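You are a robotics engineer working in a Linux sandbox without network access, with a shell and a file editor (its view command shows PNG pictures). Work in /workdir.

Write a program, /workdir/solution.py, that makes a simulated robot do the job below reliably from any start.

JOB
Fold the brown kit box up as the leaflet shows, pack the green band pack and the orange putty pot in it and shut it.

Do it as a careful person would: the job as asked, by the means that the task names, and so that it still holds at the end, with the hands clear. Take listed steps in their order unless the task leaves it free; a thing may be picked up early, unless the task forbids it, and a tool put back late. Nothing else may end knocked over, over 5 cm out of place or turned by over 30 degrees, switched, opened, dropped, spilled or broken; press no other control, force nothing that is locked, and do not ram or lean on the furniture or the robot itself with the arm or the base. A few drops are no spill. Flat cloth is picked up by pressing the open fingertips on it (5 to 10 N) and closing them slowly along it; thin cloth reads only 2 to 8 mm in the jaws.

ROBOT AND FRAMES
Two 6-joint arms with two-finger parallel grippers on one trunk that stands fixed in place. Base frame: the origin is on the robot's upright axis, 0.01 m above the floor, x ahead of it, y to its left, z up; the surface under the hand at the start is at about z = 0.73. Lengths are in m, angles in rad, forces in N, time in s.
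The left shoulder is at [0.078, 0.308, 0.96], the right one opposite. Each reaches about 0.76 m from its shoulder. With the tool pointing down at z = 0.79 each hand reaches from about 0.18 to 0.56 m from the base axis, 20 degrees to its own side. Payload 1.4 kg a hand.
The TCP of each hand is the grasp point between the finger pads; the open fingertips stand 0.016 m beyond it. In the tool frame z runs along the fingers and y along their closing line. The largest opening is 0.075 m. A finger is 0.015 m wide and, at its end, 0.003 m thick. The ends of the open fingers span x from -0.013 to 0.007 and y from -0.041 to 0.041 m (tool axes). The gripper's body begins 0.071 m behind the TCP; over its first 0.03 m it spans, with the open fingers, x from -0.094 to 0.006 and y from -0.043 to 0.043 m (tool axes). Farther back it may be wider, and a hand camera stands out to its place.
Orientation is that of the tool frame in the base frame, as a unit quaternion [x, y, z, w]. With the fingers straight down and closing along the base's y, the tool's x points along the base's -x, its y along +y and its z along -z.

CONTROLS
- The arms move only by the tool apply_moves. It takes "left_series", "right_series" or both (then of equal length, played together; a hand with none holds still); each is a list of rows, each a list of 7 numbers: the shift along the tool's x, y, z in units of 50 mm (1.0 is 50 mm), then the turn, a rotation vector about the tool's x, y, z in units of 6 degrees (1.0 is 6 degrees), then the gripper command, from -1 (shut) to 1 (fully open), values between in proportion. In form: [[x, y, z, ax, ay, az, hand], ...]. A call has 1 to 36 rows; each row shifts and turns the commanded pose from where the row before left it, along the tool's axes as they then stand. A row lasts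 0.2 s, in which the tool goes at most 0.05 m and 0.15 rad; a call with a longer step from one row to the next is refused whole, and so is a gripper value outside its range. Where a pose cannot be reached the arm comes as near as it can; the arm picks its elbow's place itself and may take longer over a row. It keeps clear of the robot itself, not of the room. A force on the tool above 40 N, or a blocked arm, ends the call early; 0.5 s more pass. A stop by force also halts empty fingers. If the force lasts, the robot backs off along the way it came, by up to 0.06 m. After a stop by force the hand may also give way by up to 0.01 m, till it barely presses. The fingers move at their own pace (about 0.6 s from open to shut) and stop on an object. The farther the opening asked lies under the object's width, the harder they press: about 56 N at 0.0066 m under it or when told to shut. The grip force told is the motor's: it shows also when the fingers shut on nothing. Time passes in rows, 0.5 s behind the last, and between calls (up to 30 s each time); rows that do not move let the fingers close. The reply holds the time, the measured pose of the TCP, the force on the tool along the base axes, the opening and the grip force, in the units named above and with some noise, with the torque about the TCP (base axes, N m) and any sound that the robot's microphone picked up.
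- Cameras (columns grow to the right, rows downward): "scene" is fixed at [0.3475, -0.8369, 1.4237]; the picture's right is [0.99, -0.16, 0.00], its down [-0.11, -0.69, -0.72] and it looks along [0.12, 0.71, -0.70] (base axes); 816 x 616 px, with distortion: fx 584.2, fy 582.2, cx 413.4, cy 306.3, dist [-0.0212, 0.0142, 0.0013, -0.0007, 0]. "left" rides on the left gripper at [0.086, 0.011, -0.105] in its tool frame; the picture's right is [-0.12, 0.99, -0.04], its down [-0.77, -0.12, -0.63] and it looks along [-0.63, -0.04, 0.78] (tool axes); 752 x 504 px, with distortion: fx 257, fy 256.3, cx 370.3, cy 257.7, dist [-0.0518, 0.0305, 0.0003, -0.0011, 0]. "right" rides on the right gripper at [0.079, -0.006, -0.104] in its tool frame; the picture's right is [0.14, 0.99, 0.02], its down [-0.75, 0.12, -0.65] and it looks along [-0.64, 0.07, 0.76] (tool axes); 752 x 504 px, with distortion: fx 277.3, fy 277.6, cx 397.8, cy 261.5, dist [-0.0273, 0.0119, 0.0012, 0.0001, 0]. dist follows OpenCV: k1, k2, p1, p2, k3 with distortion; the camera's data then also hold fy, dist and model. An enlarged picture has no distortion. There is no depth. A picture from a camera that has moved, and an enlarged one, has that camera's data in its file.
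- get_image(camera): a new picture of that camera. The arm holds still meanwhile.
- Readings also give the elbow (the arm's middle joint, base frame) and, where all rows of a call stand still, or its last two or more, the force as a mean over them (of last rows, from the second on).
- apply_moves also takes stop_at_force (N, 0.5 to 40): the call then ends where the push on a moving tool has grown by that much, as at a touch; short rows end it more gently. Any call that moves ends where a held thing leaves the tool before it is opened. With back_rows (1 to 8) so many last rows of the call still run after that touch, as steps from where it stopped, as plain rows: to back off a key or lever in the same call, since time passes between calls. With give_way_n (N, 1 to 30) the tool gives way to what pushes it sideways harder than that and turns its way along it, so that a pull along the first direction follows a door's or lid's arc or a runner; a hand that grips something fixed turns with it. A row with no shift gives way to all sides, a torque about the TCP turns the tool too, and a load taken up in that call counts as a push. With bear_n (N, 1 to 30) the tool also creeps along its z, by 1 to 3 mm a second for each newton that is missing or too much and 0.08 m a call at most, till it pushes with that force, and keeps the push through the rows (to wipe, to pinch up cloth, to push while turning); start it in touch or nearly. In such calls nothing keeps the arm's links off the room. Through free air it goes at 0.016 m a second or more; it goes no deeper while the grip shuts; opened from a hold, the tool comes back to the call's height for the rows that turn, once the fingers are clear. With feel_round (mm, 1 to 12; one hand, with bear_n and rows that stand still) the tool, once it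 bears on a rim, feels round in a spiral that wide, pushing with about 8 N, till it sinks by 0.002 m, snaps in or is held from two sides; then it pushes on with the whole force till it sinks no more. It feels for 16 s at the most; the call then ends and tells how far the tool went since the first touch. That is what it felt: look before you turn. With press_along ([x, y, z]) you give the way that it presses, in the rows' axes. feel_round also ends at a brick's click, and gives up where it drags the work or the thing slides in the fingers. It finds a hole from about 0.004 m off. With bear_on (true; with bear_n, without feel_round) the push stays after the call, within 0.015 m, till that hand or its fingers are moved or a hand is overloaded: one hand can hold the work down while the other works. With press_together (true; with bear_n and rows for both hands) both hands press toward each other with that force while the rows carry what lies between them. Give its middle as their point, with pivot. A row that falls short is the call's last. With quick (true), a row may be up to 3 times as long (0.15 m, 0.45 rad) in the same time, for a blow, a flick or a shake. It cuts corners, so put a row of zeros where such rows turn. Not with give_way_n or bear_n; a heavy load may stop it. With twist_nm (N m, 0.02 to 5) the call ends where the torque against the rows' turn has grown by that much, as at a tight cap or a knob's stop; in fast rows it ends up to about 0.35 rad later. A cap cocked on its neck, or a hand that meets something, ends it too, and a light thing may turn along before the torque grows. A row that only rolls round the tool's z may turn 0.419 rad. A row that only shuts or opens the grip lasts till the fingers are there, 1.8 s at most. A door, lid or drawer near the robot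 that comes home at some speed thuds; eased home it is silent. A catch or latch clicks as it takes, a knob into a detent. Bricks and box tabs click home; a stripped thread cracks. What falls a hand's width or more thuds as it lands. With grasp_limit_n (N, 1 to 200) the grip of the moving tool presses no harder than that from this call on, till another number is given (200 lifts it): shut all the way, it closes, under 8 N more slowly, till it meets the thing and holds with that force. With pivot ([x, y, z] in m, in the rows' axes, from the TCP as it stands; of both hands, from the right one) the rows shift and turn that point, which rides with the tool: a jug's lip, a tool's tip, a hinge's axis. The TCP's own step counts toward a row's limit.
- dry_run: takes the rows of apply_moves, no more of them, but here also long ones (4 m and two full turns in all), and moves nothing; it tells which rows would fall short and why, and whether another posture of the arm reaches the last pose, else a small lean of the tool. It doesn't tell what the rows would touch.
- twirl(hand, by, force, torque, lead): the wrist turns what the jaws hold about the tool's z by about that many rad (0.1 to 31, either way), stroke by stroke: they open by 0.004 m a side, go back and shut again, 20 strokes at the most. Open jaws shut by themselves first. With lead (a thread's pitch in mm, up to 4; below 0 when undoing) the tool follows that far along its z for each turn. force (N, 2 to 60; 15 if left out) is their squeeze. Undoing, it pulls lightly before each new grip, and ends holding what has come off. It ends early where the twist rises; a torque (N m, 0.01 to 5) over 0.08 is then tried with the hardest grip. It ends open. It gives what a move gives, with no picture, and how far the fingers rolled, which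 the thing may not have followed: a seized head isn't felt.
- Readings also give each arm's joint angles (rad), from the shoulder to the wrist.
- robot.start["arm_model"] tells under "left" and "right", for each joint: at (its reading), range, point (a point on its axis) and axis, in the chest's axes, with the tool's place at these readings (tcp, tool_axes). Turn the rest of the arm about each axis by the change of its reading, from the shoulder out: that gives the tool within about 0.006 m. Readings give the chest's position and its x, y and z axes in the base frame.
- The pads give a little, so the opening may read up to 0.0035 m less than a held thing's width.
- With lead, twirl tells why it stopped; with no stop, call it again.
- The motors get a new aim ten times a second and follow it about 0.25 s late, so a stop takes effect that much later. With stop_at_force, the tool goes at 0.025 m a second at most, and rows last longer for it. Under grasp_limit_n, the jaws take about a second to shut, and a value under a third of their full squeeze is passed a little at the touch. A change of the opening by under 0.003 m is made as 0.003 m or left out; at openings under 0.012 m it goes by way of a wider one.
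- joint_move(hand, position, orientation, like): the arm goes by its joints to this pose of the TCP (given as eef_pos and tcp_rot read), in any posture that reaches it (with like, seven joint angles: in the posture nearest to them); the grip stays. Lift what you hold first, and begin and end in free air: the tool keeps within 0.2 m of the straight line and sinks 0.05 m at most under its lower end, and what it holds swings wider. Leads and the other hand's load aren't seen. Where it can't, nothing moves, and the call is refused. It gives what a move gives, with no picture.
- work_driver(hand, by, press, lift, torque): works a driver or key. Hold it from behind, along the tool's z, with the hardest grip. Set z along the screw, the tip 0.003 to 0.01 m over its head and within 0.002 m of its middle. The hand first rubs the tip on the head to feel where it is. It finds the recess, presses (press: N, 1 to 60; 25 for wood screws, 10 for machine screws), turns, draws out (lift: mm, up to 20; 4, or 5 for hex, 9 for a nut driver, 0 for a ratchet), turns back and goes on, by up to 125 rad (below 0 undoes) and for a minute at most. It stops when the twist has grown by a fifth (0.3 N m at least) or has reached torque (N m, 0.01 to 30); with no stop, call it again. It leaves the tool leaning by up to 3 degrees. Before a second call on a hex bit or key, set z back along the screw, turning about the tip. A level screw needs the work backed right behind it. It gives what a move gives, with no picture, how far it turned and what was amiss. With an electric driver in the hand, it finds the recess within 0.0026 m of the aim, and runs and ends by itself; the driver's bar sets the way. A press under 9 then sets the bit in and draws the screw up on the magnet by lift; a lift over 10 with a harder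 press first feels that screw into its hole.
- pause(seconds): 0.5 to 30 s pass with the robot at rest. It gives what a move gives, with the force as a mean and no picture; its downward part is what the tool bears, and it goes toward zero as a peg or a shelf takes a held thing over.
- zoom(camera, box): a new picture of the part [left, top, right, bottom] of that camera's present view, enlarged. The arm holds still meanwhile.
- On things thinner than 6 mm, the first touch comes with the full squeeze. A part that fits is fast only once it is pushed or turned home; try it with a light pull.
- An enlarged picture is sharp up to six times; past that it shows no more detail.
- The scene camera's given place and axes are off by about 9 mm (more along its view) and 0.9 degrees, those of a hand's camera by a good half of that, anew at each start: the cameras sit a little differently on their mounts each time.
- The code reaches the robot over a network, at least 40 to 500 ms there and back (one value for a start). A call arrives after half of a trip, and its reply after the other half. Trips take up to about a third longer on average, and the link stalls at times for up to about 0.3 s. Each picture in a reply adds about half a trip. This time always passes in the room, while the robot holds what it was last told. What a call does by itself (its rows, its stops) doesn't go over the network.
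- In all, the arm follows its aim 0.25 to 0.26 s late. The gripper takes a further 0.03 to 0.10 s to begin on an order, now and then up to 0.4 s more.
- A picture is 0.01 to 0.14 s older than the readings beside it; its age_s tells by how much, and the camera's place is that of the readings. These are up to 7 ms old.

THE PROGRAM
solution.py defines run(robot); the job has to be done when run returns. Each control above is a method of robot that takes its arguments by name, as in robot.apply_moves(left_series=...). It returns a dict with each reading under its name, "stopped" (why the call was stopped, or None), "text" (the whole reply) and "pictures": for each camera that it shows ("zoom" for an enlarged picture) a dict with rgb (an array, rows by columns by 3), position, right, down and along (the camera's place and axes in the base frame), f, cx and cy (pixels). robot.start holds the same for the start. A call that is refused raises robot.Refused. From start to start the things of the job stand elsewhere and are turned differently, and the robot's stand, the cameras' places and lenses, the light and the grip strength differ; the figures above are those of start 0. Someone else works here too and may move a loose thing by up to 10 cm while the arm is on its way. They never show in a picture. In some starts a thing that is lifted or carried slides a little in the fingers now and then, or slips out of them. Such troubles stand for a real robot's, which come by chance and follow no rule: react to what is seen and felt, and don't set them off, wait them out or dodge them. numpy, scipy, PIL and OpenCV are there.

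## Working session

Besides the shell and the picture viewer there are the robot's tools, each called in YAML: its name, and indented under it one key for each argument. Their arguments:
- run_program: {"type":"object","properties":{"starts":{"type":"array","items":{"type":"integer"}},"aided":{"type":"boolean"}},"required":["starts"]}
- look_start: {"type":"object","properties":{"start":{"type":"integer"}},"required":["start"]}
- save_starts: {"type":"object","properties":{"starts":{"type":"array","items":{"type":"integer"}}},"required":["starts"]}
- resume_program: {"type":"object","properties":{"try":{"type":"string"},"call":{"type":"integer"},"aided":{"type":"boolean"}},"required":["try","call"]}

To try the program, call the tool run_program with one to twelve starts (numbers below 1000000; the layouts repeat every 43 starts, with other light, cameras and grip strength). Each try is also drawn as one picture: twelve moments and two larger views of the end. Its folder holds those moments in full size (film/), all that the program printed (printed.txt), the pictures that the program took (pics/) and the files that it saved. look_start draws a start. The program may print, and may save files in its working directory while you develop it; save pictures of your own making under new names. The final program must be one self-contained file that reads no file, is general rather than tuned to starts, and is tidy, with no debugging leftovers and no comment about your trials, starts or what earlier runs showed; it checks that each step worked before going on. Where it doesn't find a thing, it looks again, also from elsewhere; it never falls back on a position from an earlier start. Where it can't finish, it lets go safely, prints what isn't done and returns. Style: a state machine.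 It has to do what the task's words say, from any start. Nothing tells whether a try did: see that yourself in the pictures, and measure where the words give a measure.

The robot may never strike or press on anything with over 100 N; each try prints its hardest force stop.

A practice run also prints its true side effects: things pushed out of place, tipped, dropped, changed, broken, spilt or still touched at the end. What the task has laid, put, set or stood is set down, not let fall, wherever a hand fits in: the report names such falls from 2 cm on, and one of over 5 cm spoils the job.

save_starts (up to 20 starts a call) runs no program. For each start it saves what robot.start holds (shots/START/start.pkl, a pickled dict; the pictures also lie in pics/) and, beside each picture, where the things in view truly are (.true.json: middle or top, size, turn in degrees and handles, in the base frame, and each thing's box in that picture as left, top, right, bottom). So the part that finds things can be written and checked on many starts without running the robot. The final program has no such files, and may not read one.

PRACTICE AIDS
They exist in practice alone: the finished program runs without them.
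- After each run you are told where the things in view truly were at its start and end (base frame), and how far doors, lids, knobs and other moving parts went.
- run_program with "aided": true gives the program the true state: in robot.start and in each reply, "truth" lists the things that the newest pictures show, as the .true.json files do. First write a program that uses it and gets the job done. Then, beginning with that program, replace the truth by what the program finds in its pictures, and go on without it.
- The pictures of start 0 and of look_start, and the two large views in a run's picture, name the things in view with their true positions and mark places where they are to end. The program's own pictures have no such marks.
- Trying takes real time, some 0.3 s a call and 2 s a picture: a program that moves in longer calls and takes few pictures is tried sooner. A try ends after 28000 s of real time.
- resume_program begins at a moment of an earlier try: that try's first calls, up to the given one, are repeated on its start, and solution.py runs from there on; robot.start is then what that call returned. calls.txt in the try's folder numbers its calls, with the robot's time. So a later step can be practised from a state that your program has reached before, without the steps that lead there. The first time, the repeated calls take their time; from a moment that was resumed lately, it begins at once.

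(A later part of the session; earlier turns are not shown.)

run_program:
  starts: [58,61,72,85,89,92,107,110,140,141,181,192]

```text
start 58: the program ran to its end; ended at 1719 s after 828 calls; force stops 0; side effects: none; picture: runs/105_start58/film.png
truly, at the start (base frame, m): brown kit box middle [0.433, -0.085, 0.737], turned -160.0 degrees; green band pack middle [0.64, 0.066, 0.754], turned 105.0 degrees; brown kit box inside top [0.434, -0.086, 0.738], turned -160.0 degrees; orange putty pot middle [0.646, -0.069, 0.757], turned 53.0 degrees; blue plug middle [0.298, 0.429, 0.752], turned 91.0 degrees; red plug middle [0.299, 0.398, 0.752], turned -87.0 degrees; black plug middle [0.3, 0.367, 0.752], turned 91.0 degrees; yellow plug middle [0.301, 0.336, 0.752], turned 91.0 degrees; brown kit box right back ear middle [0.358, -0.226, 0.737], turned to 0.0 degrees (shut 90.0, open 0.0); green plug middle [0.302, 0.305, 0.752], turned 92.0 degrees; brown kit box right side middle [0.322, -0.124, 0.737], turned to 0.0 degrees (shut 90.0, open 0.0); brown kit box right lid wing middle [0.404, -0.323, 0.737], turned to 0.0 degrees (shut 90.0, open 0.0); brown kit box back wall middle [0.469, -0.187, 0.737], turned to -0.0 degrees (shut 90.0, open 0.0); brown kit box lid middle [0.504, -0.284, 0.737], turned to 0.0 degrees (shut 90.0, open 0.0); suction unit middle [0.404, 0.22, 0.794], turned -178.0 degrees; brown kit box right front ear middle [0.286, -0.023, 0.737], turned to -0.0 degrees (shut 90.0, open 0.0)
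truly, at the end (base frame, m): brown kit box middle [0.383, -0.069, 0.737], turned -176.0 degrees; brown kit box inside top [0.383, -0.071, 0.738], turned -176.0 degrees; blue plug middle [0.298, 0.429, 0.752], turned 91.0 degrees; red plug middle [0.299, 0.398, 0.752], turned -87.0 degrees; blue shorts middle [0.472, -0.583, 0.768], its own corners (two of the hem, then the upper outer ends) [[0.421, -0.576, 0.736], [0.431, -0.695, 0.737], [0.54, -0.705, 0.74], [0.561, -0.555, 0.738]], the middle of its top edge [0.493, -0.661, 0.737], 19% lying open; suction unit middle [0.404, 0.22, 0.794], turned -178.0 degrees; blue lead middle [0.527, 0.436, 0.748]; red lead middle [0.528, 0.405, 0.748]; black lead middle [0.529, 0.373, 0.748]; brown kit box right back ear middle [0.326, -0.149, 0.763], turned to 92.7 degrees (shut 90.0, open 0.0); electrotherapy board middle [0.531, 0.314, 0.74], turned -178.0 degrees; brown kit box back wall middle [0.389, -0.151, 0.763], turned to 88.0 degrees (shut 90.0, open 0.0)
truly, parts that move: brown kit box right back ear turns from 90 (shut) to 0 (open) degrees: 0 at the start, -27.9 to 163.6 on the way, 92.7 at the end; brown kit box right side turns from 90 (shut) to 0 (open) degrees: 0 at the start, 0 to 146.3 on the way, 90.5 at the end; brown kit box right lid wing turns from 90 (shut) to 0 (open) degrees: 0 at the start, 0 to 164.3 on the way, 97.4 at the end; brown kit box back wall turns from 90 (shut) to 0 (open) degrees: -0 at the start, -1 to 90.9 on the way, 88 at the end; brown kit box lid turns from 90 (shut) to 0 (open) degrees: 0 at the start, -0.1 to 94.4 on the way, 94.4 at the end; brown kit box right front ear turns from 90 (shut) to 0 (open) degrees: -0 at the start, -27.9 to 138.9 on the way, 89.6 at the end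; brown kit box front wall turns from 90 (shut) to 0 (open) degrees: -0 at the start, -0 to 91.6 on the way, 89.5 at the end; brown kit box left side turns from 90 (shut) to 0 (open) degrees: 0 at the start, 0 to 135.2 on the way, 89.8 at the end

start 61: the program ran to its end; ended at 1619 s after 736 calls; force stops 0; side effects: none; picture: runs/105_start61/film.png
truly, at the start (base frame, m): brown kit box middle [0.348, -0.077, 0.736], turned 175.0 degrees; green band pack middle [0.558, 0.099, 0.753], turned -78.0 degrees; brown kit box inside top [0.348, -0.078, 0.737], turned 175.0 degrees; orange putty pot middle [0.54, -0.03, 0.756], turned 172.0 degrees; brown kit box back wall middle [0.338, -0.185, 0.736], turned to -0.0 degrees (shut 90.0, open 0.0); blue plug middle [0.227, 0.447, 0.751], turned 88.0 degrees; blue lead middle [0.455, 0.442, 0.747]; red plug middle [0.226, 0.416, 0.751], turned -90.0 degrees; red lead middle [0.455, 0.41, 0.747]; brown kit box lid middle [0.328, -0.287, 0.736], turned to 0.0 degrees (shut 90.0, open 0.0); brown kit box left back ear middle [0.455, -0.195, 0.736], turned to 0.0 degrees (shut 90.0, open 0.0); black plug middle [0.225, 0.385, 0.751], turned 88.0 degrees; brown kit box right back ear middle [0.22, -0.173, 0.736], turned to 0.0 degrees (shut 90.0, open 0.0); black lead middle [0.454, 0.379, 0.747]; brown kit box left lid wing middle [0.435, -0.3, 0.736], turned to 0.0 degrees (shut 90.0, open 0.0); yellow plug middle [0.224, 0.354, 0.751], turned 88.0 degrees
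truly, at the end (base frame, m): brown kit box middle [0.378, -0.059, 0.736], turned -177.0 degrees; brown kit box inside top [0.378, -0.06, 0.737], turned -177.0 degrees; blue shorts middle [0.344, -0.573, 0.767], its own corners (two of the hem, then the upper outer ends) [[0.293, -0.563, 0.736], [0.297, -0.682, 0.736], [0.405, -0.698, 0.739], [0.434, -0.549, 0.737]], the middle of its top edge [0.36, -0.652, 0.736], 19% lying open; suction unit middle [0.32, 0.233, 0.793], turned 179.0 degrees; yellow lead middle [0.453, 0.349, 0.747]; green lead middle [0.452, 0.317, 0.747]; electrotherapy board middle [0.452, 0.319, 0.739], turned 179.0 degrees; brown kit box right back ear middle [0.32, -0.141, 0.762], turned to 89.5 degrees (shut 90.0, open 0.0); brown kit box back wall middle [0.383, -0.141, 0.762], turned to 87.8 degrees (shut 90.0, open 0.0)
truly, parts that move: brown kit box back wall turns from 90 (shut) to 0 (open) degrees: -0 at the start, -0.9 to 90.6 on the way, 87.8 at the end; brown kit box lid turns from 90 (shut) to 0 (open) degrees: 0 at the start, -0.1 to 94.7 on the way, 94.7 at the end; brown kit box left back ear turns from 90 (shut) to 0 (open) degrees: 0 at the start, -23.6 to 163.3 on the way, 89.5 at the end; brown kit box right back ear turns from 90 (shut) to 0 (open) degrees: 0 at the start, -28.3 to 158.8 on the way, 89.5 at the end; brown kit box left lid wing turns from 90 (shut) to 0 (open) degrees: 0 at the start, 0 to 156 on the way, 90.9 at the end; brown kit box right lid wing turns from 90 (shut) to 0 (open) degrees: 0 at the start, 0 to 158.8 on the way, 92 at the end; brown kit box left side turns from 90 (shut) to 0 (open) degrees: 0 at the start, 0 to 144.8 on the way, 89.7 at the end; brown kit box right side turns from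 90 (shut) to 0 (open) degrees: 0 at the start, 0 to 147 on the way, 90.2 at the end

start 72: the program ran to its end; ended at 1416 s after 549 calls; force stops 0; side effects: none; picture: runs/105_start72/film.png
truly, at the start (base frame, m): brown kit box middle [0.336, -0.217, 0.751], turned 165.0 degrees; green band pack middle [0.573, 0.031, 0.769], turned 79.0 degrees; brown kit box inside top [0.336, -0.219, 0.753], turned 165.0 degrees; orange putty pot middle [0.536, -0.083, 0.772], turned -72.0 degrees; brown kit box back wall middle [0.308, -0.322, 0.751], turned to -0.0 degrees (shut 90.0, open 0.0); blue plug middle [0.194, 0.381, 0.767], turned 91.0 degrees; red plug middle [0.195, 0.35, 0.767], turned -87.0 degrees; brown kit box right back ear middle [0.194, -0.291, 0.751], turned to 0.0 degrees (shut 90.0, open 0.0); black plug middle [0.196, 0.319, 0.767], turned 91.0 degrees; blue lead middle [0.422, 0.387, 0.763]; red lead middle [0.424, 0.356, 0.763]; brown kit box right side middle [0.222, -0.187, 0.751], turned to 0.0 degrees (shut 90.0, open 0.0); yellow plug middle [0.197, 0.288, 0.767], turned 90.0 degrees; black lead middle [0.425, 0.324, 0.763]; brown kit box lid middle [0.281, -0.421, 0.751], turned to 0.0 degrees (shut 90.0, open 0.0); yellow lead middle [0.426, 0.294, 0.763]
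truly, at the end (base frame, m): brown kit box middle [0.373, -0.109, 0.751], turned 178.0 degrees; green band pack middle [0.573, 0.031, 0.769], turned 79.0 degrees; brown kit box inside top [0.373, -0.111, 0.753], turned 178.0 degrees; orange putty pot middle [0.536, -0.083, 0.772], turned -72.0 degrees; blue plug middle [0.194, 0.381, 0.767], turned 91.0 degrees; red plug middle [0.195, 0.35, 0.767], turned -87.0 degrees; brown kit box lid flap middle [0.364, -0.418, 0.751], turned to 0.0 degrees (shut 90.0, open 0.0); black plug middle [0.196, 0.319, 0.767], turned 91.0 degrees; blue shorts middle [0.364, -0.632, 0.783], its own corners (two of the hem, then the upper outer ends) [[0.312, -0.625, 0.751], [0.322, -0.744, 0.751], [0.431, -0.754, 0.755], [0.452, -0.604, 0.753]], the middle of its top edge [0.384, -0.71, 0.751], 19% lying open; brown kit box right lid wing middle [0.26, -0.32, 0.751], turned to 0.1 degrees (shut 90.0, open 0.0); blue lead middle [0.422, 0.387, 0.763]; red lead middle [0.424, 0.356, 0.763]; brown kit box lid middle [0.367, -0.32, 0.751], turned to 0.0 degrees (shut 90.0, open 0.0); black lead middle [0.425, 0.324, 0.763]; yellow lead middle [0.426, 0.294, 0.763]; green lead middle [0.426, 0.263, 0.763]
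truly, parts that move: brown kit box back wall turns from 90 (shut) to 0 (open) degrees: -0 at the start, -0.8 to 0.5 on the way, -0 at the end; brown kit box right back ear turns from 90 (shut) to 0 (open) degrees: 0 at the start, -29.1 to 162.7 on the way, 95.4 at the end; brown kit box right side turns from 90 (shut) to 0 (open) degrees: 0 at the start, 0 to 147.2 on the way, 76.7 at the end; brown kit box lid turns from 90 (shut) to 0 (open) degrees: 0 at the start, 0 to 0.3 on the way, 0 at the end; brown kit box right lid wing turns from 90 (shut) to 0 (open) degrees: 0 at the start, 0 to 0.1 on the way, 0.1 at the end; brown kit box left back ear turns from 90 (shut) to 0 (open) degrees: 0 at the start, -27.2 to 161.9 on the way, 94 at the end; brown kit box left side turns from 90 (shut) to 0 (open) degrees: 0 at the start, 0 to 146.1 on the way, 86.7 at the end; brown kit box front wall turns from 90 (shut) to 0 (open) degrees: -0 at the start, -0 to 0.2 on the way, 0 at the end
Not done: turning the ears in, and all that follows it (a move was cut short).

start 85: the program ran to its end; ended at 1493 s after 760 calls; force stops 0; side effects: none; picture: runs/105_start85/film.png
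truly, at the start (base frame, m): brown kit box middle [0.45, -0.186, 0.749], turned -167.0 degrees; green band pack middle [0.65, 0.007, 0.767], turned 90.0 degrees; brown kit box inside top [0.451, -0.188, 0.751], turned -167.0 degrees; orange putty pot middle [0.673, -0.119, 0.77], turned -52.0 degrees; brown kit box right side middle [0.335, -0.213, 0.749], turned to 0.0 degrees (shut 90.0, open 0.0); brown kit box right back ear middle [0.36, -0.318, 0.749], turned to 0.0 degrees (shut 90.0, open 0.0); blue plug middle [0.345, 0.387, 0.765], turned 86.0 degrees; red plug middle [0.343, 0.356, 0.765], turned -91.0 degrees; black plug middle [0.342, 0.325, 0.765], turned 87.0 degrees; brown kit box right front ear middle [0.311, -0.108, 0.749], turned to 0.0 degrees (shut 90.0, open 0.0); yellow plug middle [0.341, 0.294, 0.765], turned 86.0 degrees; green plug middle [0.339, 0.263, 0.765], turned 87.0 degrees; brown kit box back wall middle [0.475, -0.292, 0.749], turned to 0.0 degrees (shut 90.0, open 0.0); brown kit box right lid wing middle [0.394, -0.42, 0.75], turned to -0.0 degrees (shut 90.0, open 0.0); brown kit box front wall middle [0.426, -0.081, 0.749], turned to 0.0 degrees (shut 90.0, open 0.0); brown kit box wall top middle [0.419, -0.052, 0.749], turned to -0.0 degrees (shut 90.0, open 0.0)
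truly, at the end (base frame, m): brown kit box middle [0.384, -0.127, 0.749], turned -177.0 degrees; blue shorts middle [0.446, -0.634, 0.78], its own corners (two of the hem, then the upper outer ends) [[0.396, -0.616, 0.749], [0.393, -0.744, 0.749], [0.499, -0.764, 0.752], [0.537, -0.621, 0.75]], the middle of its top edge [0.456, -0.715, 0.749], 19% lying open; brown kit box right back ear middle [0.327, -0.209, 0.776], turned to 91.1 degrees (shut 90.0, open 0.0); brown kit box back wall middle [0.389, -0.21, 0.776], turned to 87.9 degrees (shut 90.0, open 0.0); suction unit middle [0.434, 0.171, 0.806], turned 177.0 degrees; blue lead middle [0.573, 0.377, 0.76]; brown kit box right lid wing middle [0.299, -0.137, 0.778], turned to 95.3 degrees (shut 90.0, open 0.0); brown kit box right side middle [0.293, -0.133, 0.776], turned to 89.9 degrees (shut 90.0, open 0.0); brown kit box lid middle [0.384, -0.134, 0.799], turned to 94.6 degrees (shut 90.0, open 0.0); electrotherapy board middle [0.568, 0.255, 0.753], turned 177.0 degrees
truly, parts that move: brown kit box right side turns from 90 (shut) to 0 (open) degrees: 0 at the start, 0 to 146.5 on the way, 89.9 at the end; brown kit box right back ear turns from 90 (shut) to 0 (open) degrees: 0 at the start, -27.9 to 158.4 on the way, 91.1 at the end; brown kit box right front ear turns from 90 (shut) to 0 (open) degrees: 0 at the start, -27.9 to 131.7 on the way, 89.6 at the end; brown kit box back wall turns from 90 (shut) to 0 (open) degrees: 0 at the start, -1.6 to 90.7 on the way, 87.9 at the end; brown kit box right lid wing turns from 90 (shut) to 0 (open) degrees: -0 at the start, -0 to 163.9 on the way, 95.3 at the end; brown kit box front wall turns from 90 (shut) to 0 (open) degrees: 0 at the start, 0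 to 91.9 on the way, 89.6 at the end; brown kit box wall top turns from 90 (shut) to 0 (open) degrees: -0 at the start, -0.1 to 82.5 on the way, 78.6 at the end; brown kit box lid turns from 90 (shut) to 0 (open) degrees: 0.4 at the start, -0.8 to 94.6 on the way, 94.6 at the end

start 89: the program ran to its end; ended at 1626 s after 759 calls; force stops 0; side effects: none; picture: runs/105_start89/film.png
truly, at the start (base frame, m): brown kit box middle [0.425, -0.093, 0.741], turned 150.0 degrees; green band pack middle [0.636, 0.085, 0.758], turned -70.0 degrees; brown kit box inside top [0.425, -0.095, 0.742], turned 150.0 degrees; orange putty pot middle [0.671, -0.005, 0.761], turned -156.0 degrees; suction unit middle [0.417, 0.237, 0.798], turned -178.0 degrees; brown kit box right back ear middle [0.269, -0.128, 0.741], turned to 0.0 degrees (shut 90.0, open 0.0); brown kit box right front ear middle [0.377, 0.059, 0.741], turned to -0.0 degrees (shut 90.0, open 0.0); brown kit box back wall middle [0.371, -0.187, 0.741], turned to -0.0 degrees (shut 90.0, open 0.0); brown kit box right lid wing middle [0.225, -0.226, 0.741], turned to 0.0 degrees (shut 90.0, open 0.0); brown kit box right side middle [0.323, -0.035, 0.741], turned to 0.0 degrees (shut 90.0, open 0.0); brown kit box lid middle [0.32, -0.277, 0.741], turned to -0.0 degrees (shut 90.0, open 0.0); green plug middle [0.315, 0.321, 0.756], turned 92.0 degrees; brown kit box wall top middle [0.494, 0.026, 0.741], turned to -0.0 degrees (shut 90.0, open 0.0); brown kit box left back ear middle [0.474, -0.245, 0.741], turned to 0.0 degrees (shut 90.0, open 0.0); brown kit box front wall middle [0.479, 0.0, 0.741], turned to -0.0 degrees (shut 90.0, open 0.0); brown kit box inner wall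 middle [0.509, 0.052, 0.741], turned to -0.0 degrees (shut 90.0, open 0.0)
truly, at the end (base frame, m): brown kit box middle [0.401, -0.054, 0.741], turned -178.0 degrees; brown kit box inside top [0.401, -0.055, 0.742], turned -178.0 degrees; blue plug middle [0.309, 0.445, 0.756], turned 91.0 degrees; red plug middle [0.311, 0.413, 0.756], turned -87.0 degrees; black plug middle [0.312, 0.383, 0.756], turned 92.0 degrees; green plug middle [0.315, 0.321, 0.756], turned 92.0 degrees; blue shorts middle [0.494, -0.565, 0.772], its own corners (two of the hem, then the upper outer ends) [[0.443, -0.559, 0.741], [0.454, -0.678, 0.741], [0.563, -0.686, 0.744], [0.582, -0.536, 0.742]], the middle of its top edge [0.516, -0.643, 0.741], 19% lying open; suction unit middle [0.417, 0.237, 0.798], turned -178.0 degrees; blue lead middle [0.538, 0.454, 0.752]; red lead middle [0.539, 0.423, 0.752]; black lead middle [0.541, 0.391, 0.752]; electrotherapy board middle [0.543, 0.332, 0.744], turned -178.0 degrees; brown kit box right back ear middle [0.341, -0.134, 0.768], turned to 89.9 degrees (shut 90.0, open 0.0); brown kit box back wall middle [0.403, -0.136, 0.768], turned to 87.8 degrees (shut 90.0, open 0.0)
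truly, parts that move: brown kit box right back ear turns from 90 (shut) to 0 (open) degrees: 0 at the start, -43.9 to 153.2 on the way, 89.9 at the end; brown kit box right front ear turns from 90 (shut) to 0 (open) degrees: -0 at the start, -43.9 to 129.8 on the way, 89.6 at the end; brown kit box back wall turns from 90 (shut) to 0 (open) degrees: -0 at the start, -2.1 to 90.5 on the way, 87.8 at the end; brown kit box right lid wing turns from 90 (shut) to 0 (open) degrees: 0 at the start, 0 to 158.7 on the way, 92.6 at the end; brown kit box right side turns from 90 (shut) to 0 (open) degrees: 0 at the start, 0 to 150.6 on the way, 89.8 at the end; brown kit box lid turns from 90 (shut) to 0 (open) degrees: -0 at the start, -0 to 94.6 on the way, 94.6 at the end; brown kit box wall top turns from 90 (shut) to 0 (open) degrees: -0 at the start, -0.2 to 82.3 on the way, 79.3 at the end; brown kit box left back ear turns from 90 (shut) to 0 (open) degrees: 0 at the start, -20.7 to 162.3 on the way, 90.8 at the end

start 92: the program ran to its end; ended at 1659 s after 788 calls; force stops 0; side effects: none; picture: runs/105_start92/film.png
truly, at the start (base frame, m): brown kit box middle [0.45, -0.13, 0.738], turned 175.0 degrees; green band pack middle [0.682, 0.009, 0.755], turned 100.0 degrees; brown kit box inside top [0.45, -0.132, 0.739], turned 175.0 degrees; orange putty pot middle [0.656, -0.105, 0.758], turned -60.0 degrees; brown kit box right back ear middle [0.324, -0.228, 0.738], turned to 0.0 degrees (shut 90.0, open 0.0); blue plug middle [0.287, 0.394, 0.753], turned 91.0 degrees; brown kit box right side middle [0.332, -0.121, 0.738], turned to 0.0 degrees (shut 90.0, open 0.0); red plug middle [0.289, 0.363, 0.753], turned -86.0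 degrees; black plug middle [0.29, 0.332, 0.753], turned 92.0 degrees; brown kit box back wall middle [0.442, -0.238, 0.738], turned to -0.0 degrees (shut 90.0, open 0.0); yellow plug middle [0.291, 0.301, 0.753], turned 91.0 degrees; brown kit box right lid wing middle [0.326, -0.335, 0.738], turned to 0.0 degrees (shut 90.0, open 0.0); green plug middle [0.293, 0.27, 0.753], turned 92.0 degrees; brown kit box right front ear middle [0.341, -0.013, 0.738], turned to -0.0 degrees (shut 90.0, open 0.0); brown kit box lid middle [0.434, -0.34, 0.738], turned to 0.0 degrees (shut 90.0, open 0.0); brown kit box front wall middle [0.459, -0.022, 0.738], turned to -0.0 degrees (shut 90.0, open 0.0)
truly, at the end (base frame, m): brown kit box middle [0.413, -0.09, 0.738], turned -178.0 degrees; black plug middle [0.29, 0.332, 0.753], turned 92.0 degrees; yellow plug middle [0.291, 0.301, 0.753], turned 91.0 degrees; green plug middle [0.293, 0.27, 0.753], turned 92.0 degrees; blue lead middle [0.516, 0.404, 0.749]; red lead middle [0.517, 0.372, 0.749]; blue shorts middle [0.473, -0.616, 0.769], its own corners (two of the hem, then the upper outer ends) [[0.422, -0.61, 0.737], [0.434, -0.728, 0.738], [0.543, -0.737, 0.741], [0.562, -0.586, 0.739]], the middle of its top edge [0.495, -0.694, 0.738], 19% lying open; suction unit middle [0.395, 0.186, 0.795], turned -178.0 degrees; electrotherapy board middle [0.521, 0.282, 0.741], turned -178.0 degrees; brown kit box right back ear middle [0.355, -0.17, 0.764], turned to 91.5 degrees (shut 90.0, open 0.0); brown kit box back wall middle [0.417, -0.173, 0.764], turned to 87.9 degrees (shut 90.0, open 0.0)
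truly, parts that move: brown kit box right back ear turns from 90 (shut) to 0 (open) degrees: 0 at the start, -24.9 to 168.8 on the way, 91.5 at the end; brown kit box right side turns from 90 (shut) to 0 (open) degrees: 0 at the start, 0 to 145.2 on the way, 90.4 at the end; brown kit box back wall turns from 90 (shut) to 0 (open) degrees: -0 at the start, -2.4 to 90.6 on the way, 87.9 at the end; brown kit box right lid wing turns from 90 (shut) to 0 (open) degrees: 0 at the start, 0 to 168.8 on the way, 99.3 at the end; brown kit box right front ear turns from 90 (shut) to 0 (open) degrees: -0 at the start, -24.9 to 135.6 on the way, 89.6 at the end; brown kit box lid turns from 90 (shut) to 0 (open) degrees: 0 at the start, -0.1 to 94.5 on the way, 94.5 at the end; brown kit box front wall turns from 90 (shut) to 0 (open) degrees: -0 at the start, -0 to 92.3 on the way, 89.6 at the end; brown kit box left back ear turns from 90 (shut) to 0 (open) degrees: 0 at the start, -13.7 to 160.1 on the way, 91.2 at the end

start 107: the program ran to its end; ended at 1803 s after 777 calls; force stops 0; side effects: none; picture: runs/105_start107/film.png
truly, at the start (base frame, m): brown kit box middle [0.416, -0.194, 0.75], turned 165.0 degrees; green band pack middle [0.657, 0.032, 0.767], turned 102.0 degrees; brown kit box inside top [0.416, -0.196, 0.751], turned 165.0 degrees; orange putty pot middle [0.638, -0.063, 0.77], turned -100.0 degrees; suction unit middle [0.407, 0.183, 0.807], turned 180.0 degrees; brown kit box right side middle [0.302, -0.164, 0.75], turned to 0.0 degrees (shut 90.0, open 0.0); brown kit box right back ear middle [0.274, -0.267, 0.75], turned to 0.0 degrees (shut 90.0, open 0.0); brown kit box back wall middle [0.388, -0.299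, 0.75], turned to -0.0 degrees (shut 90.0, open 0.0); brown kit box right front ear middle [0.33, -0.06, 0.75], turned to -0.0 degrees (shut 90.0, open 0.0); brown kit box front wall middle [0.444, -0.09, 0.75], turned to -0.0 degrees (shut 90.0, open 0.0); green plug middle [0.309, 0.271, 0.765], turned 90.0 degrees; brown kit box wall top middle [0.452, -0.061, 0.75], turned to -0.0 degrees (shut 90.0, open 0.0); brown kit box inner wall middle [0.46, -0.033, 0.75], turned to -0.0 degrees (shut 90.0, open 0.0); brown kit box right lid wing middle [0.256, -0.374, 0.75], turned to 0.0 degrees (shut 90.0, open 0.0); yellow plug middle [0.309, 0.302, 0.765], turned 89.0 degrees; brown kit box left side middle [0.53, -0.225, 0.75], turned to 0.0 degrees (shut 90.0, open 0.0)
truly, at the end (base frame, m): brown kit box middle [0.38, -0.102, 0.75], turned -177.0 degrees; brown kit box inside top [0.38, -0.104, 0.751], turned -177.0 degrees; blue plug middle [0.309, 0.395, 0.765], turned 89.0 degrees; blue shorts middle [0.448, -0.622, 0.781], its own corners (two of the hem, then the upper outer ends) [[0.397, -0.614, 0.749], [0.404, -0.733, 0.749], [0.512, -0.746, 0.753], [0.538, -0.597, 0.751]], the middle of its top edge [0.466, -0.701, 0.749], 19% lying open; brown kit box right back ear middle [0.321, -0.183, 0.776], turned to 89.5 degrees (shut 90.0, open 0.0); blue lead middle [0.538, 0.394, 0.761]; suction unit middle [0.407, 0.183, 0.807], turned 180.0 degrees; brown kit box back wall middle [0.383, -0.184, 0.776], turned to 87.8 degrees (shut 90.0, open 0.0); red lead middle [0.538, 0.363, 0.761]; black lead middle [0.538, 0.331, 0.761]; yellow lead middle [0.538, 0.301, 0.761]; green lead middle [0.538, 0.27, 0.761]; brown kit box right lid wing middle [0.295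, -0.11, 0.779], turned to 94.9 degrees (shut 90.0, open 0.0); electrotherapy board middle [0.538, 0.272, 0.753], turned 180.0 degrees; brown kit box right side middle [0.288, -0.106, 0.776], turned to 90.0 degrees (shut 90.0, open 0.0); brown kit box lid middle [0.38, -0.109, 0.799], turned to 94.7 degrees (shut 90.0, open 0.0)
truly, parts that move: brown kit box right side turns from 90 (shut) to 0 (open) degrees: 0 at the start, 0 to 145.8 on the way, 90 at the end; brown kit box right back ear turns from 90 (shut) to 0 (open) degrees: 0 at the start, -26.7 to 158.2 on the way, 89.5 at the end; brown kit box back wall turns from 90 (shut) to 0 (open) degrees: -0 at the start, -3.4 to 90.5 on the way, 87.8 at the end; brown kit box right front ear turns from 90 (shut) to 0 (open) degrees: -0 at the start, -26.8 to 126.8 on the way, 89.6 at the end; brown kit box front wall turns from 90 (shut) to 0 (open) degrees: -0 at the start, -0 to 92.8 on the way, 89.5 at the end; brown kit box wall top turns from 90 (shut) to 0 (open) degrees: -0 at the start, -0 to 85 on the way, 81.6 at the end; brown kit box inner wall turns from 90 (shut) to 0 (open) degrees: -0 at the start, -0 to 122.6 on the way, 97.5 at the end; brown kit box right lid wing turns from 90 (shut) to 0 (open) degrees: 0 at the start, 0 to 162.3 on the way, 94.9 at the end

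start 110: the program ran to its end; ended at 1621 s after 706 calls; force stops 0; side effects: none; picture: runs/105_start110/film.png
truly, at the start (base frame, m): brown kit box middle [0.333, -0.166, 0.733], turned 177.0 degrees; green band pack middle [0.601, -0.022, 0.75], turned 75.0 degrees; brown kit box inside top [0.333, -0.168, 0.734], turned 177.0 degrees; orange putty pot middle [0.573, -0.145, 0.753], turned 165.0 degrees; suction unit middle [0.36, 0.153, 0.79], turned 179.0 degrees; brown kit box back wall middle [0.328, -0.274, 0.733], turned to -0.0 degrees (shut 90.0, open 0.0); brown kit box inner wall middle [0.341, 0.001, 0.733], turned to -0.0 degrees (shut 90.0, open 0.0); brown kit box lid middle [0.323, -0.377, 0.733], turned to 0.0 degrees (shut 90.0, open 0.0); brown kit box wall top middle [0.339, -0.028, 0.733], turned to -0.0 degrees (shut 90.0, open 0.0); brown kit box right back ear middle [0.21, -0.268, 0.733], turned to 0.0 degrees (shut 90.0, open 0.0); brown kit box right lid wing middle [0.216, -0.376, 0.733], turned to 0.0 degrees (shut 90.0, open 0.0); brown kit box front wall middle [0.338, -0.058, 0.733], turned to -0.0 degrees (shut 90.0, open 0.0); brown kit box left back ear middle [0.446, -0.279, 0.733], turned to 0.0 degrees (shut 90.0, open 0.0); brown kit box left lid wing middle [0.431, -0.386, 0.733], turned to 0.0 degrees (shut 90.0, open 0.0); brown kit box right front ear middle [0.22, -0.053, 0.733], turned to -0.0 degrees (shut 90.0, open 0.0); brown kit box lid flap middle [0.319, -0.476, 0.733], turned to 0.0 degrees (shut 90.0, open 0.0)
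truly, at the end (base frame, m): brown kit box middle [0.381, -0.135, 0.733], turned 175.0 degrees; blue shorts middle [0.388, -0.653, 0.764], its own corners (two of the hem, then the upper outer ends) [[0.337, -0.643, 0.732], [0.341, -0.763, 0.732], [0.449, -0.778, 0.736], [0.478, -0.629, 0.734]], the middle of its top edge [0.405, -0.732, 0.732], 19% lying open; blue lead middle [0.494, 0.362, 0.744]; brown kit box right back ear middle [0.312, -0.207, 0.759], turned to 89.5 degrees (shut 90.0, open 0.0); brown kit box back wall middle [0.374, -0.217, 0.759], turned to 87.8 degrees (shut 90.0, open 0.0); red lead middle [0.493, 0.331, 0.744]; suction unit middle [0.36, 0.153, 0.79], turned 179.0 degrees; brown kit box lid middle [0.38, -0.142, 0.782], turned to 94.7 degrees (shut 90.0, open 0.0); brown kit box right lid wing middle [0.295, -0.132, 0.762], turned to 92.2 degrees (shut 90.0, open 0.0); electrotherapy board middle [0.492, 0.24, 0.736], turned 179.0 degrees; brown kit box right side middle [0.29, -0.127, 0.759], turned to 90.1 degrees (shut 90.0, open 0.0)
truly, parts that move: brown kit box back wall turns from 90 (shut) to 0 (open) degrees: -0 at the start, -1.5 to 90.6 on the way, 87.8 at the end; brown kit box inner wall turns from 90 (shut) to 0 (open) degrees: -0 at the start, -0 to 121.2 on the way, 93.2 at the end; brown kit box lid turns from 90 (shut) to 0 (open) degrees: 0 at the start, -0.1 to 94.7 on the way, 94.7 at the end; brown kit box wall top turns from 90 (shut) to 0 (open) degrees: -0 at the start, -0.3 to 88.2 on the way, 86 at the end; brown kit box right back ear turns from 90 (shut) to 0 (open) degrees: 0 at the start, -29.7 to 159.1 on the way, 89.5 at the end; brown kit box right lid wing turns from 90 (shut) to 0 (open) degrees: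 0 at the start, 0 to 157.8 on the way, 92.2 at the end; brown kit box front wall turns from 90 (shut) to 0 (open) degrees: -0 at the start, -0.8 to 92.4 on the way, 89.5 at the end; brown kit box left back ear turns from 90 (shut) to 0 (open) degrees: 0 at the start, -27.4 to 160 on the way, 89.6 at the end

start 140: the program ran to its end; ended at 1373 s after 698 calls; force stops 0; side effects: none; picture: runs/105_start140/film.png
truly, at the start (base frame, m): brown kit box middle [0.347, -0.08, 0.74], turned 164.0 degrees; green band pack middle [0.606, 0.036, 0.758], turned 111.0 degrees; brown kit box inside top [0.346, -0.082, 0.742], turned 164.0 degrees; orange putty pot middle [0.574, -0.08, 0.761], turned -146.0 degrees; suction unit middle [0.38, 0.219, 0.797], turned 174.0 degrees; brown kit box back wall middle [0.317, -0.184, 0.74], turned to -0.0 degrees (shut 90.0, open 0.0); brown kit box inner wall middle [0.393, 0.081, 0.74], turned to -0.0 degrees (shut 90.0, open 0.0); brown kit box lid middle [0.289, -0.283, 0.74], turned to 0.0 degrees (shut 90.0, open 0.0); brown kit box right front ear middle [0.263, 0.056, 0.74], turned to -0.0 degrees (shut 90.0, open 0.0); brown kit box wall top middle [0.385, 0.053, 0.74], turned to -0.0 degrees (shut 90.0, open 0.0); brown kit box left back ear middle [0.431, -0.216, 0.74], turned to 0.0 degrees (shut 90.0, open 0.0); brown kit box front wall middle [0.377, 0.024, 0.74], turned to -0.0 degrees (shut 90.0, open 0.0); brown kit box left lid wing middle [0.391, -0.316, 0.74], turned to 0.0 degrees (shut 90.0, open 0.0); brown kit box right back ear middle [0.204, -0.151, 0.74], turned to 0.0 degrees (shut 90.0, open 0.0); brown kit box right lid wing middle [0.185, -0.257, 0.74], turned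 to 0.0 degrees (shut 90.0, open 0.0); brown kit box left side middle [0.461, -0.113, 0.74], turned to 0.0 degrees (shut 90.0, open 0.0)
truly, at the end (base frame, m): brown kit box inside top [0.392, -0.064, 0.742], turned -176.0 degrees; blue plug middle [0.304, 0.44, 0.756], turned 83.0 degrees; red plug middle [0.3, 0.409, 0.756], turned -95.0 degrees; black plug middle [0.297, 0.379, 0.756], turned 83.0 degrees; yellow plug middle [0.294, 0.348, 0.756], turned 83.0 degrees; blue shorts middle [0.339, -0.586, 0.772], its own corners (two of the hem, then the upper outer ends) [[0.289, -0.572, 0.74], [0.283, -0.691, 0.74], [0.39, -0.716, 0.744], [0.431, -0.57, 0.742]], the middle of its top edge [0.349, -0.666, 0.74], 19% lying open; suction unit middle [0.38, 0.219, 0.797], turned 174.0 degrees; blue lead middle [0.531, 0.417, 0.752]; red lead middle [0.528, 0.385, 0.752]; black lead middle [0.525, 0.354, 0.752]; electrotherapy board middle [0.518, 0.295, 0.744], turned 174.0 degrees; brown kit box right back ear middle [0.336, -0.143, 0.767], turned to 92.6 degrees (shut 90.0, open 0.0); brown kit box back wall middle [0.398, -0.144, 0.767], turned to 89.9 degrees (shut 90.0, open 0.0)
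truly, parts that move: brown kit box back wall turns from 90 (shut) to 0 (open) degrees: -0 at the start, -1.4 to 90.5 on the way, 89.9 at the end; brown kit box inner wall turns from 90 (shut) to 0 (open) degrees: -0 at the start, -0 to 120.7 on the way, 100.2 at the end; brown kit box lid turns from 90 (shut) to 0 (open) degrees: 0 at the start, -0.3 to 92.5 on the way, 92.5 at the end; brown kit box right front ear turns from 90 (shut) to 0 (open) degrees: -0 at the start, -9.5 to 135.8 on the way, 89.6 at the end; brown kit box wall top turns from 90 (shut) to 0 (open) degrees: -0 at the start, -0.2 to 82.1 on the way, 78.9 at the end; brown kit box left back ear turns from 90 (shut) to 0 (open) degrees: 0 at the start, -6.5 to 153.4 on the way, 90.1 at the end; brown kit box front wall turns from 90 (shut) to 0 (open) degrees: -0 at the start, -0 to 94.3 on the way, 89.6 at the end; brown kit box left lid wing turns from 90 (shut) to 0 (open) degrees: 0 at the start, 0 to 155.9 on the way, 91.2 at the end

start 141: the program ran to its end; ended at 1895 s after 859 calls; force stops 0; side effects: none; picture: runs/105_start141/film.png
truly, at the start (base frame, m): brown kit box middle [0.48, -0.078, 0.746], turned -152.0 degrees; green band pack middle [0.686, 0.11, 0.763], turned -92.0 degrees; brown kit box inside top [0.481, -0.08, 0.747], turned -152.0 degrees; orange putty pot middle [0.701, 0.01, 0.766], turned 167.0 degrees; brown kit box right side middle [0.376, -0.134, 0.746], turned to 0.0 degrees (shut 90.0, open 0.0); brown kit box right front ear middle [0.326, -0.039, 0.746], turned to -0.0 degrees (shut 90.0, open 0.0); brown kit box right back ear middle [0.427, -0.229, 0.746], turned to 0.0 degrees (shut 90.0, open 0.0); suction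 unit middle [0.444, 0.255, 0.803], turned -177.0 degrees; brown kit box inner wall middle [0.402, 0.07, 0.746], turned to -0.0 degrees (shut 90.0, open 0.0); brown kit box front wall middle [0.43, 0.017, 0.746], turned to -0.0 degrees (shut 90.0, open 0.0); brown kit box wall top middle [0.416, 0.044, 0.746], turned to -0.0 degrees (shut 90.0, open 0.0); brown kit box back wall middle [0.531, -0.174, 0.746], turned to -0.0 degrees (shut 90.0, open 0.0); green plug middle [0.34, 0.338, 0.761], turned 93.0 degrees; brown kit box right lid wing middle [0.486, -0.318, 0.746], turned to 0.0 degrees (shut 90.0, open 0.0); yellow plug middle [0.339, 0.369, 0.761], turned 92.0 degrees; brown kit box left front ear middle [0.534, 0.072, 0.746], turned to -0.0 degrees (shut 90.0, open 0.0)
truly, at the end (base frame, m): brown kit box middle [0.402, -0.02, 0.746], turned -177.0 degrees; blue plug middle [0.334, 0.462, 0.761], turned 92.0 degrees; suction unit middle [0.444, 0.255, 0.803], turned -177.0 degrees; blue shorts middle [0.53, -0.546, 0.777], its own corners (two of the hem, then the upper outer ends) [[0.479, -0.54, 0.745], [0.492, -0.659, 0.746], [0.6, -0.666, 0.749], [0.618, -0.516, 0.747]], the middle of its top edge [0.553, -0.624, 0.746], 19% lying open; blue lead middle [0.562, 0.474, 0.757]; electrotherapy board middle [0.569, 0.352, 0.749], turned -177.0 degrees
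truly, parts that move: brown kit box right side turns from 90 (shut) to 0 (open) degrees: 0 at the start, 0 to 143.6 on the way, 89.8 at the end; brown kit box right front ear turns from 90 (shut) to 0 (open) degrees: -0 at the start, -20.6 to 137.4 on the way, 89.6 at the end; brown kit box right back ear turns from 90 (shut) to 0 (open) degrees: 0 at the start, -20.5 to 162.3 on the way, 91.8 at the end; brown kit box inner wall turns from 90 (shut) to 0 (open) degrees: -0 at the start, -0 to 122.3 on the way, 101.5 at the end; brown kit box front wall turns from 90 (shut) to 0 (open) degrees: -0 at the start, -0 to 92.4 on the way, 89.6 at the end; brown kit box wall top turns from 90 (shut) to 0 (open) degrees: -0 at the start, -0.1 to 81.9 on the way, 77.6 at the end; brown kit box back wall turns from 90 (shut) to 0 (open) degrees: -0 at the start, -1.4 to 90.6 on the way, 88 at the end; brown kit box right lid wing turns from 90 (shut) to 0 (open) degrees: 0 at the start, 0 to 163.2 on the way, 94.9 at the end

start 181: the program ran to its end; ended at 1506 s after 756 calls; force stops 0; side effects: none; picture: runs/105_start181/film.png
truly, at the start (base frame, m): brown kit box middle [0.403, -0.193, 0.734], turned -178.0 degrees; green band pack middle [0.657, 0.011, 0.751], turned -90.0 degrees; brown kit box inside top [0.403, -0.195, 0.735], turned -178.0 degrees; orange putty pot middle [0.635, -0.112, 0.754], turned -140.0 degrees; brown kit box right back ear middle [0.288, -0.304, 0.734], turned to -0.0 degrees (shut 90.0, open 0.0); blue plug middle [0.31, 0.4, 0.749], turned 86.0 degrees; red plug middle [0.308, 0.369, 0.749], turned -92.0 degrees; brown kit box back wall middle [0.406, -0.302, 0.734], turned to 0.0 degrees (shut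 90.0, open 0.0); brown kit box right side middle [0.284, -0.197, 0.734], turned to 0.0 degrees (shut 90.0, open 0.0); black plug middle [0.307, 0.338, 0.749], turned 86.0 degrees; yellow plug middle [0.305, 0.307, 0.749], turned 86.0 degrees; brown kit box right lid wing middle [0.301, -0.411, 0.734], turned to -0.0 degrees (shut 90.0, open 0.0); green plug middle [0.303, 0.276, 0.749], turned 86.0 degrees; brown kit box lid middle [0.408, -0.404, 0.734], turned to 0.5 degrees (shut 90.0, open 0.0); brown kit box right front ear middle [0.282, -0.089, 0.734], turned to 0.0 degrees (shut 90.0, open 0.0); brown kit box left back ear middle [0.523, -0.298, 0.734], turned to -0.0 degrees (shut 90.0, open 0.0)
truly, at the end (base frame, m): brown kit box middle [0.388, -0.104, 0.734], turned -177.0 degrees; brown kit box inside top [0.388, -0.105, 0.735], turned -177.0 degrees; blue shorts middle [0.401, -0.623, 0.764], its own corners (two of the hem, then the upper outer ends) [[0.352, -0.606, 0.734], [0.344, -0.733, 0.734], [0.45, -0.757, 0.737], [0.495, -0.616, 0.735]], the middle of its top edge [0.408, -0.705, 0.734], 19% lying open; blue lead middle [0.538, 0.387, 0.745]; suction unit middle [0.397, 0.183, 0.791], turned 177.0 degrees; brown kit box right back ear middle [0.33, -0.185, 0.76], turned to 89.5 degrees (shut 90.0, open 0.0); red lead middle [0.537, 0.356, 0.745]; brown kit box back wall middle [0.392, -0.186, 0.76], turned to 87.8 degrees (shut 90.0, open 0.0); electrotherapy board middle [0.532, 0.265, 0.737], turned 177.0 degrees; brown kit box right lid wing middle [0.303, -0.112, 0.763], turned to 94.5 degrees (shut 90.0, open 0.0); brown kit box right side middle [0.297, -0.108, 0.76], turned to 90.0 degrees (shut 90.0, open 0.0); brown kit box lid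 middle [0.388, -0.111, 0.783], turned to 94.7 degrees (shut 90.0, open 0.0)
truly, parts that move: brown kit box right back ear turns from 90 (shut) to 0 (open) degrees: -0 at the start, -27.4 to 158.8 on the way, 89.5 at the end; brown kit box back wall turns from 90 (shut) to 0 (open) degrees: 0 at the start, -8.4 to 90.6 on the way, 87.8 at the end; brown kit box right side turns from 90 (shut) to 0 (open) degrees: 0 at the start, 0 to 146 on the way, 90 at the end; brown kit box right lid wing turns from 90 (shut) to 0 (open) degrees: -0 at the start, -0 to 163.1 on the way, 94.5 at the end; brown kit box lid turns from 90 (shut) to 0 (open) degrees: 0.5 at the start, -3.4 to 94.7 on the way, 94.7 at the end; brown kit box right front ear turns from 90 (shut) to 0 (open) degrees: 0 at the start, -27.4 to 138.4 on the way, 89.6 at the end; brown kit box left back ear turns from 90 (shut) to 0 (open) degrees: -0 at the start, -25.9 to 164.9 on the way, 95.4 at the end; brown kit box front wall turns from 90 (shut) to 0 (open) degrees: 0 at the start, 0 to 92.9 on the way, 89.6 at the end

start 192: the program ran to its end; ended at 2117 s after 860 calls; force stops 0; side effects: none; picture: runs/105_start192/film.png
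truly, at the start (base frame, m): brown kit box middle [0.463, -0.063, 0.751], turned -180.0 degrees; green band pack middle [0.707, 0.067, 0.768], turned -116.0 degrees; brown kit box inside top [0.463, -0.065, 0.752], turned -180.0 degrees; orange putty pot middle [0.655, -0.039, 0.771], turned -157.0 degrees; brown kit box right back ear middle [0.345, -0.171, 0.751], turned to 0.0 degrees (shut 90.0, open 0.0); brown kit box right side middle [0.345, -0.063, 0.751], turned to 0.0 degrees (shut 90.0, open 0.0); brown kit box right front ear middle [0.345, 0.044, 0.751], turned to -0.0 degrees (shut 90.0, open 0.0); brown kit box back wall middle [0.463, -0.171, 0.751], turned to -0.0 degrees (shut 90.0, open 0.0); brown kit box right lid wing middle [0.355, -0.278, 0.751], turned to 0.0 degrees (shut 90.0, open 0.0); brown kit box inner wall middle [0.463, 0.104, 0.751], turned to -0.0 degrees (shut 90.0, open 0.0); brown kit box wall top middle [0.463, 0.075, 0.751], turned to -0.0 degrees (shut 90.0, open 0.0); suction unit middle [0.483, 0.254, 0.808], turned 174.0 degrees; brown kit box front wall middle [0.463, 0.045, 0.751], turned to -0.0 degrees (shut 90.0, open 0.0); brown kit box lid middle [0.463, -0.274, 0.751], turned to 0.0 degrees (shut 90.0, open 0.0); green plug middle [0.393, 0.352, 0.766], turned 84.0 degrees; brown kit box left back ear middle [0.581, -0.171, 0.751], turned to 0.0 degrees (shut 90.0, open 0.0)
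truly, at the end (base frame, m): brown kit box middle [0.406, -0.008, 0.751], turned -162.0 degrees; red plug middle [0.403, 0.444, 0.766], turned -95.0 degrees; blue plug middle [0.406, 0.475, 0.766], turned 83.0 degrees; black plug middle [0.4, 0.414, 0.766], turned 83.0 degrees; yellow plug middle [0.397, 0.383, 0.766], turned 83.0 degrees; green plug middle [0.393, 0.352, 0.766], turned 84.0 degrees; blue shorts middle [0.443, -0.551, 0.782], its own corners (two of the hem, then the upper outer ends) [[0.393, -0.537, 0.751], [0.387, -0.656, 0.751], [0.494, -0.681, 0.754], [0.535, -0.535, 0.752]], the middle of its top edge [0.453, -0.631, 0.751], 19% lying open; suction unit middle [0.483, 0.254, 0.808], turned 174.0 degrees
truly, parts that move: brown kit box right back ear turns from 90 (shut) to 0 (open) degrees: 0 at the start, -27.9 to 155.9 on the way, 89.5 at the end; brown kit box right side turns from 90 (shut) to 0 (open) degrees: 0 at the start, 0 to 146.9 on the way, 89.7 at the end; brown kit box right front ear turns from 90 (shut) to 0 (open) degrees: -0 at the start, -27.9 to 137.3 on the way, 89.6 at the end; brown kit box back wall turns from 90 (shut) to 0 (open) degrees: -0 at the start, -1.7 to 90.5 on the way, 87.8 at the end; brown kit box right lid wing turns from 90 (shut) to 0 (open) degrees: 0 at the start, 0 to 159.2 on the way, 93.7 at the end; brown kit box inner wall turns from 90 (shut) to 0 (open) degrees: -0 at the start, -0 to 110.1 on the way, 91.3 at the end; brown kit box wall top turns from 90 (shut) to 0 (open) degrees: -0 at the start, -0 to 89.2 on the way, 87.9 at the end; brown kit box front wall turns from 90 (shut) to 0 (open) degrees: -0 at the start, -0 to 92.6 on the way, 89.5 at the end
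```

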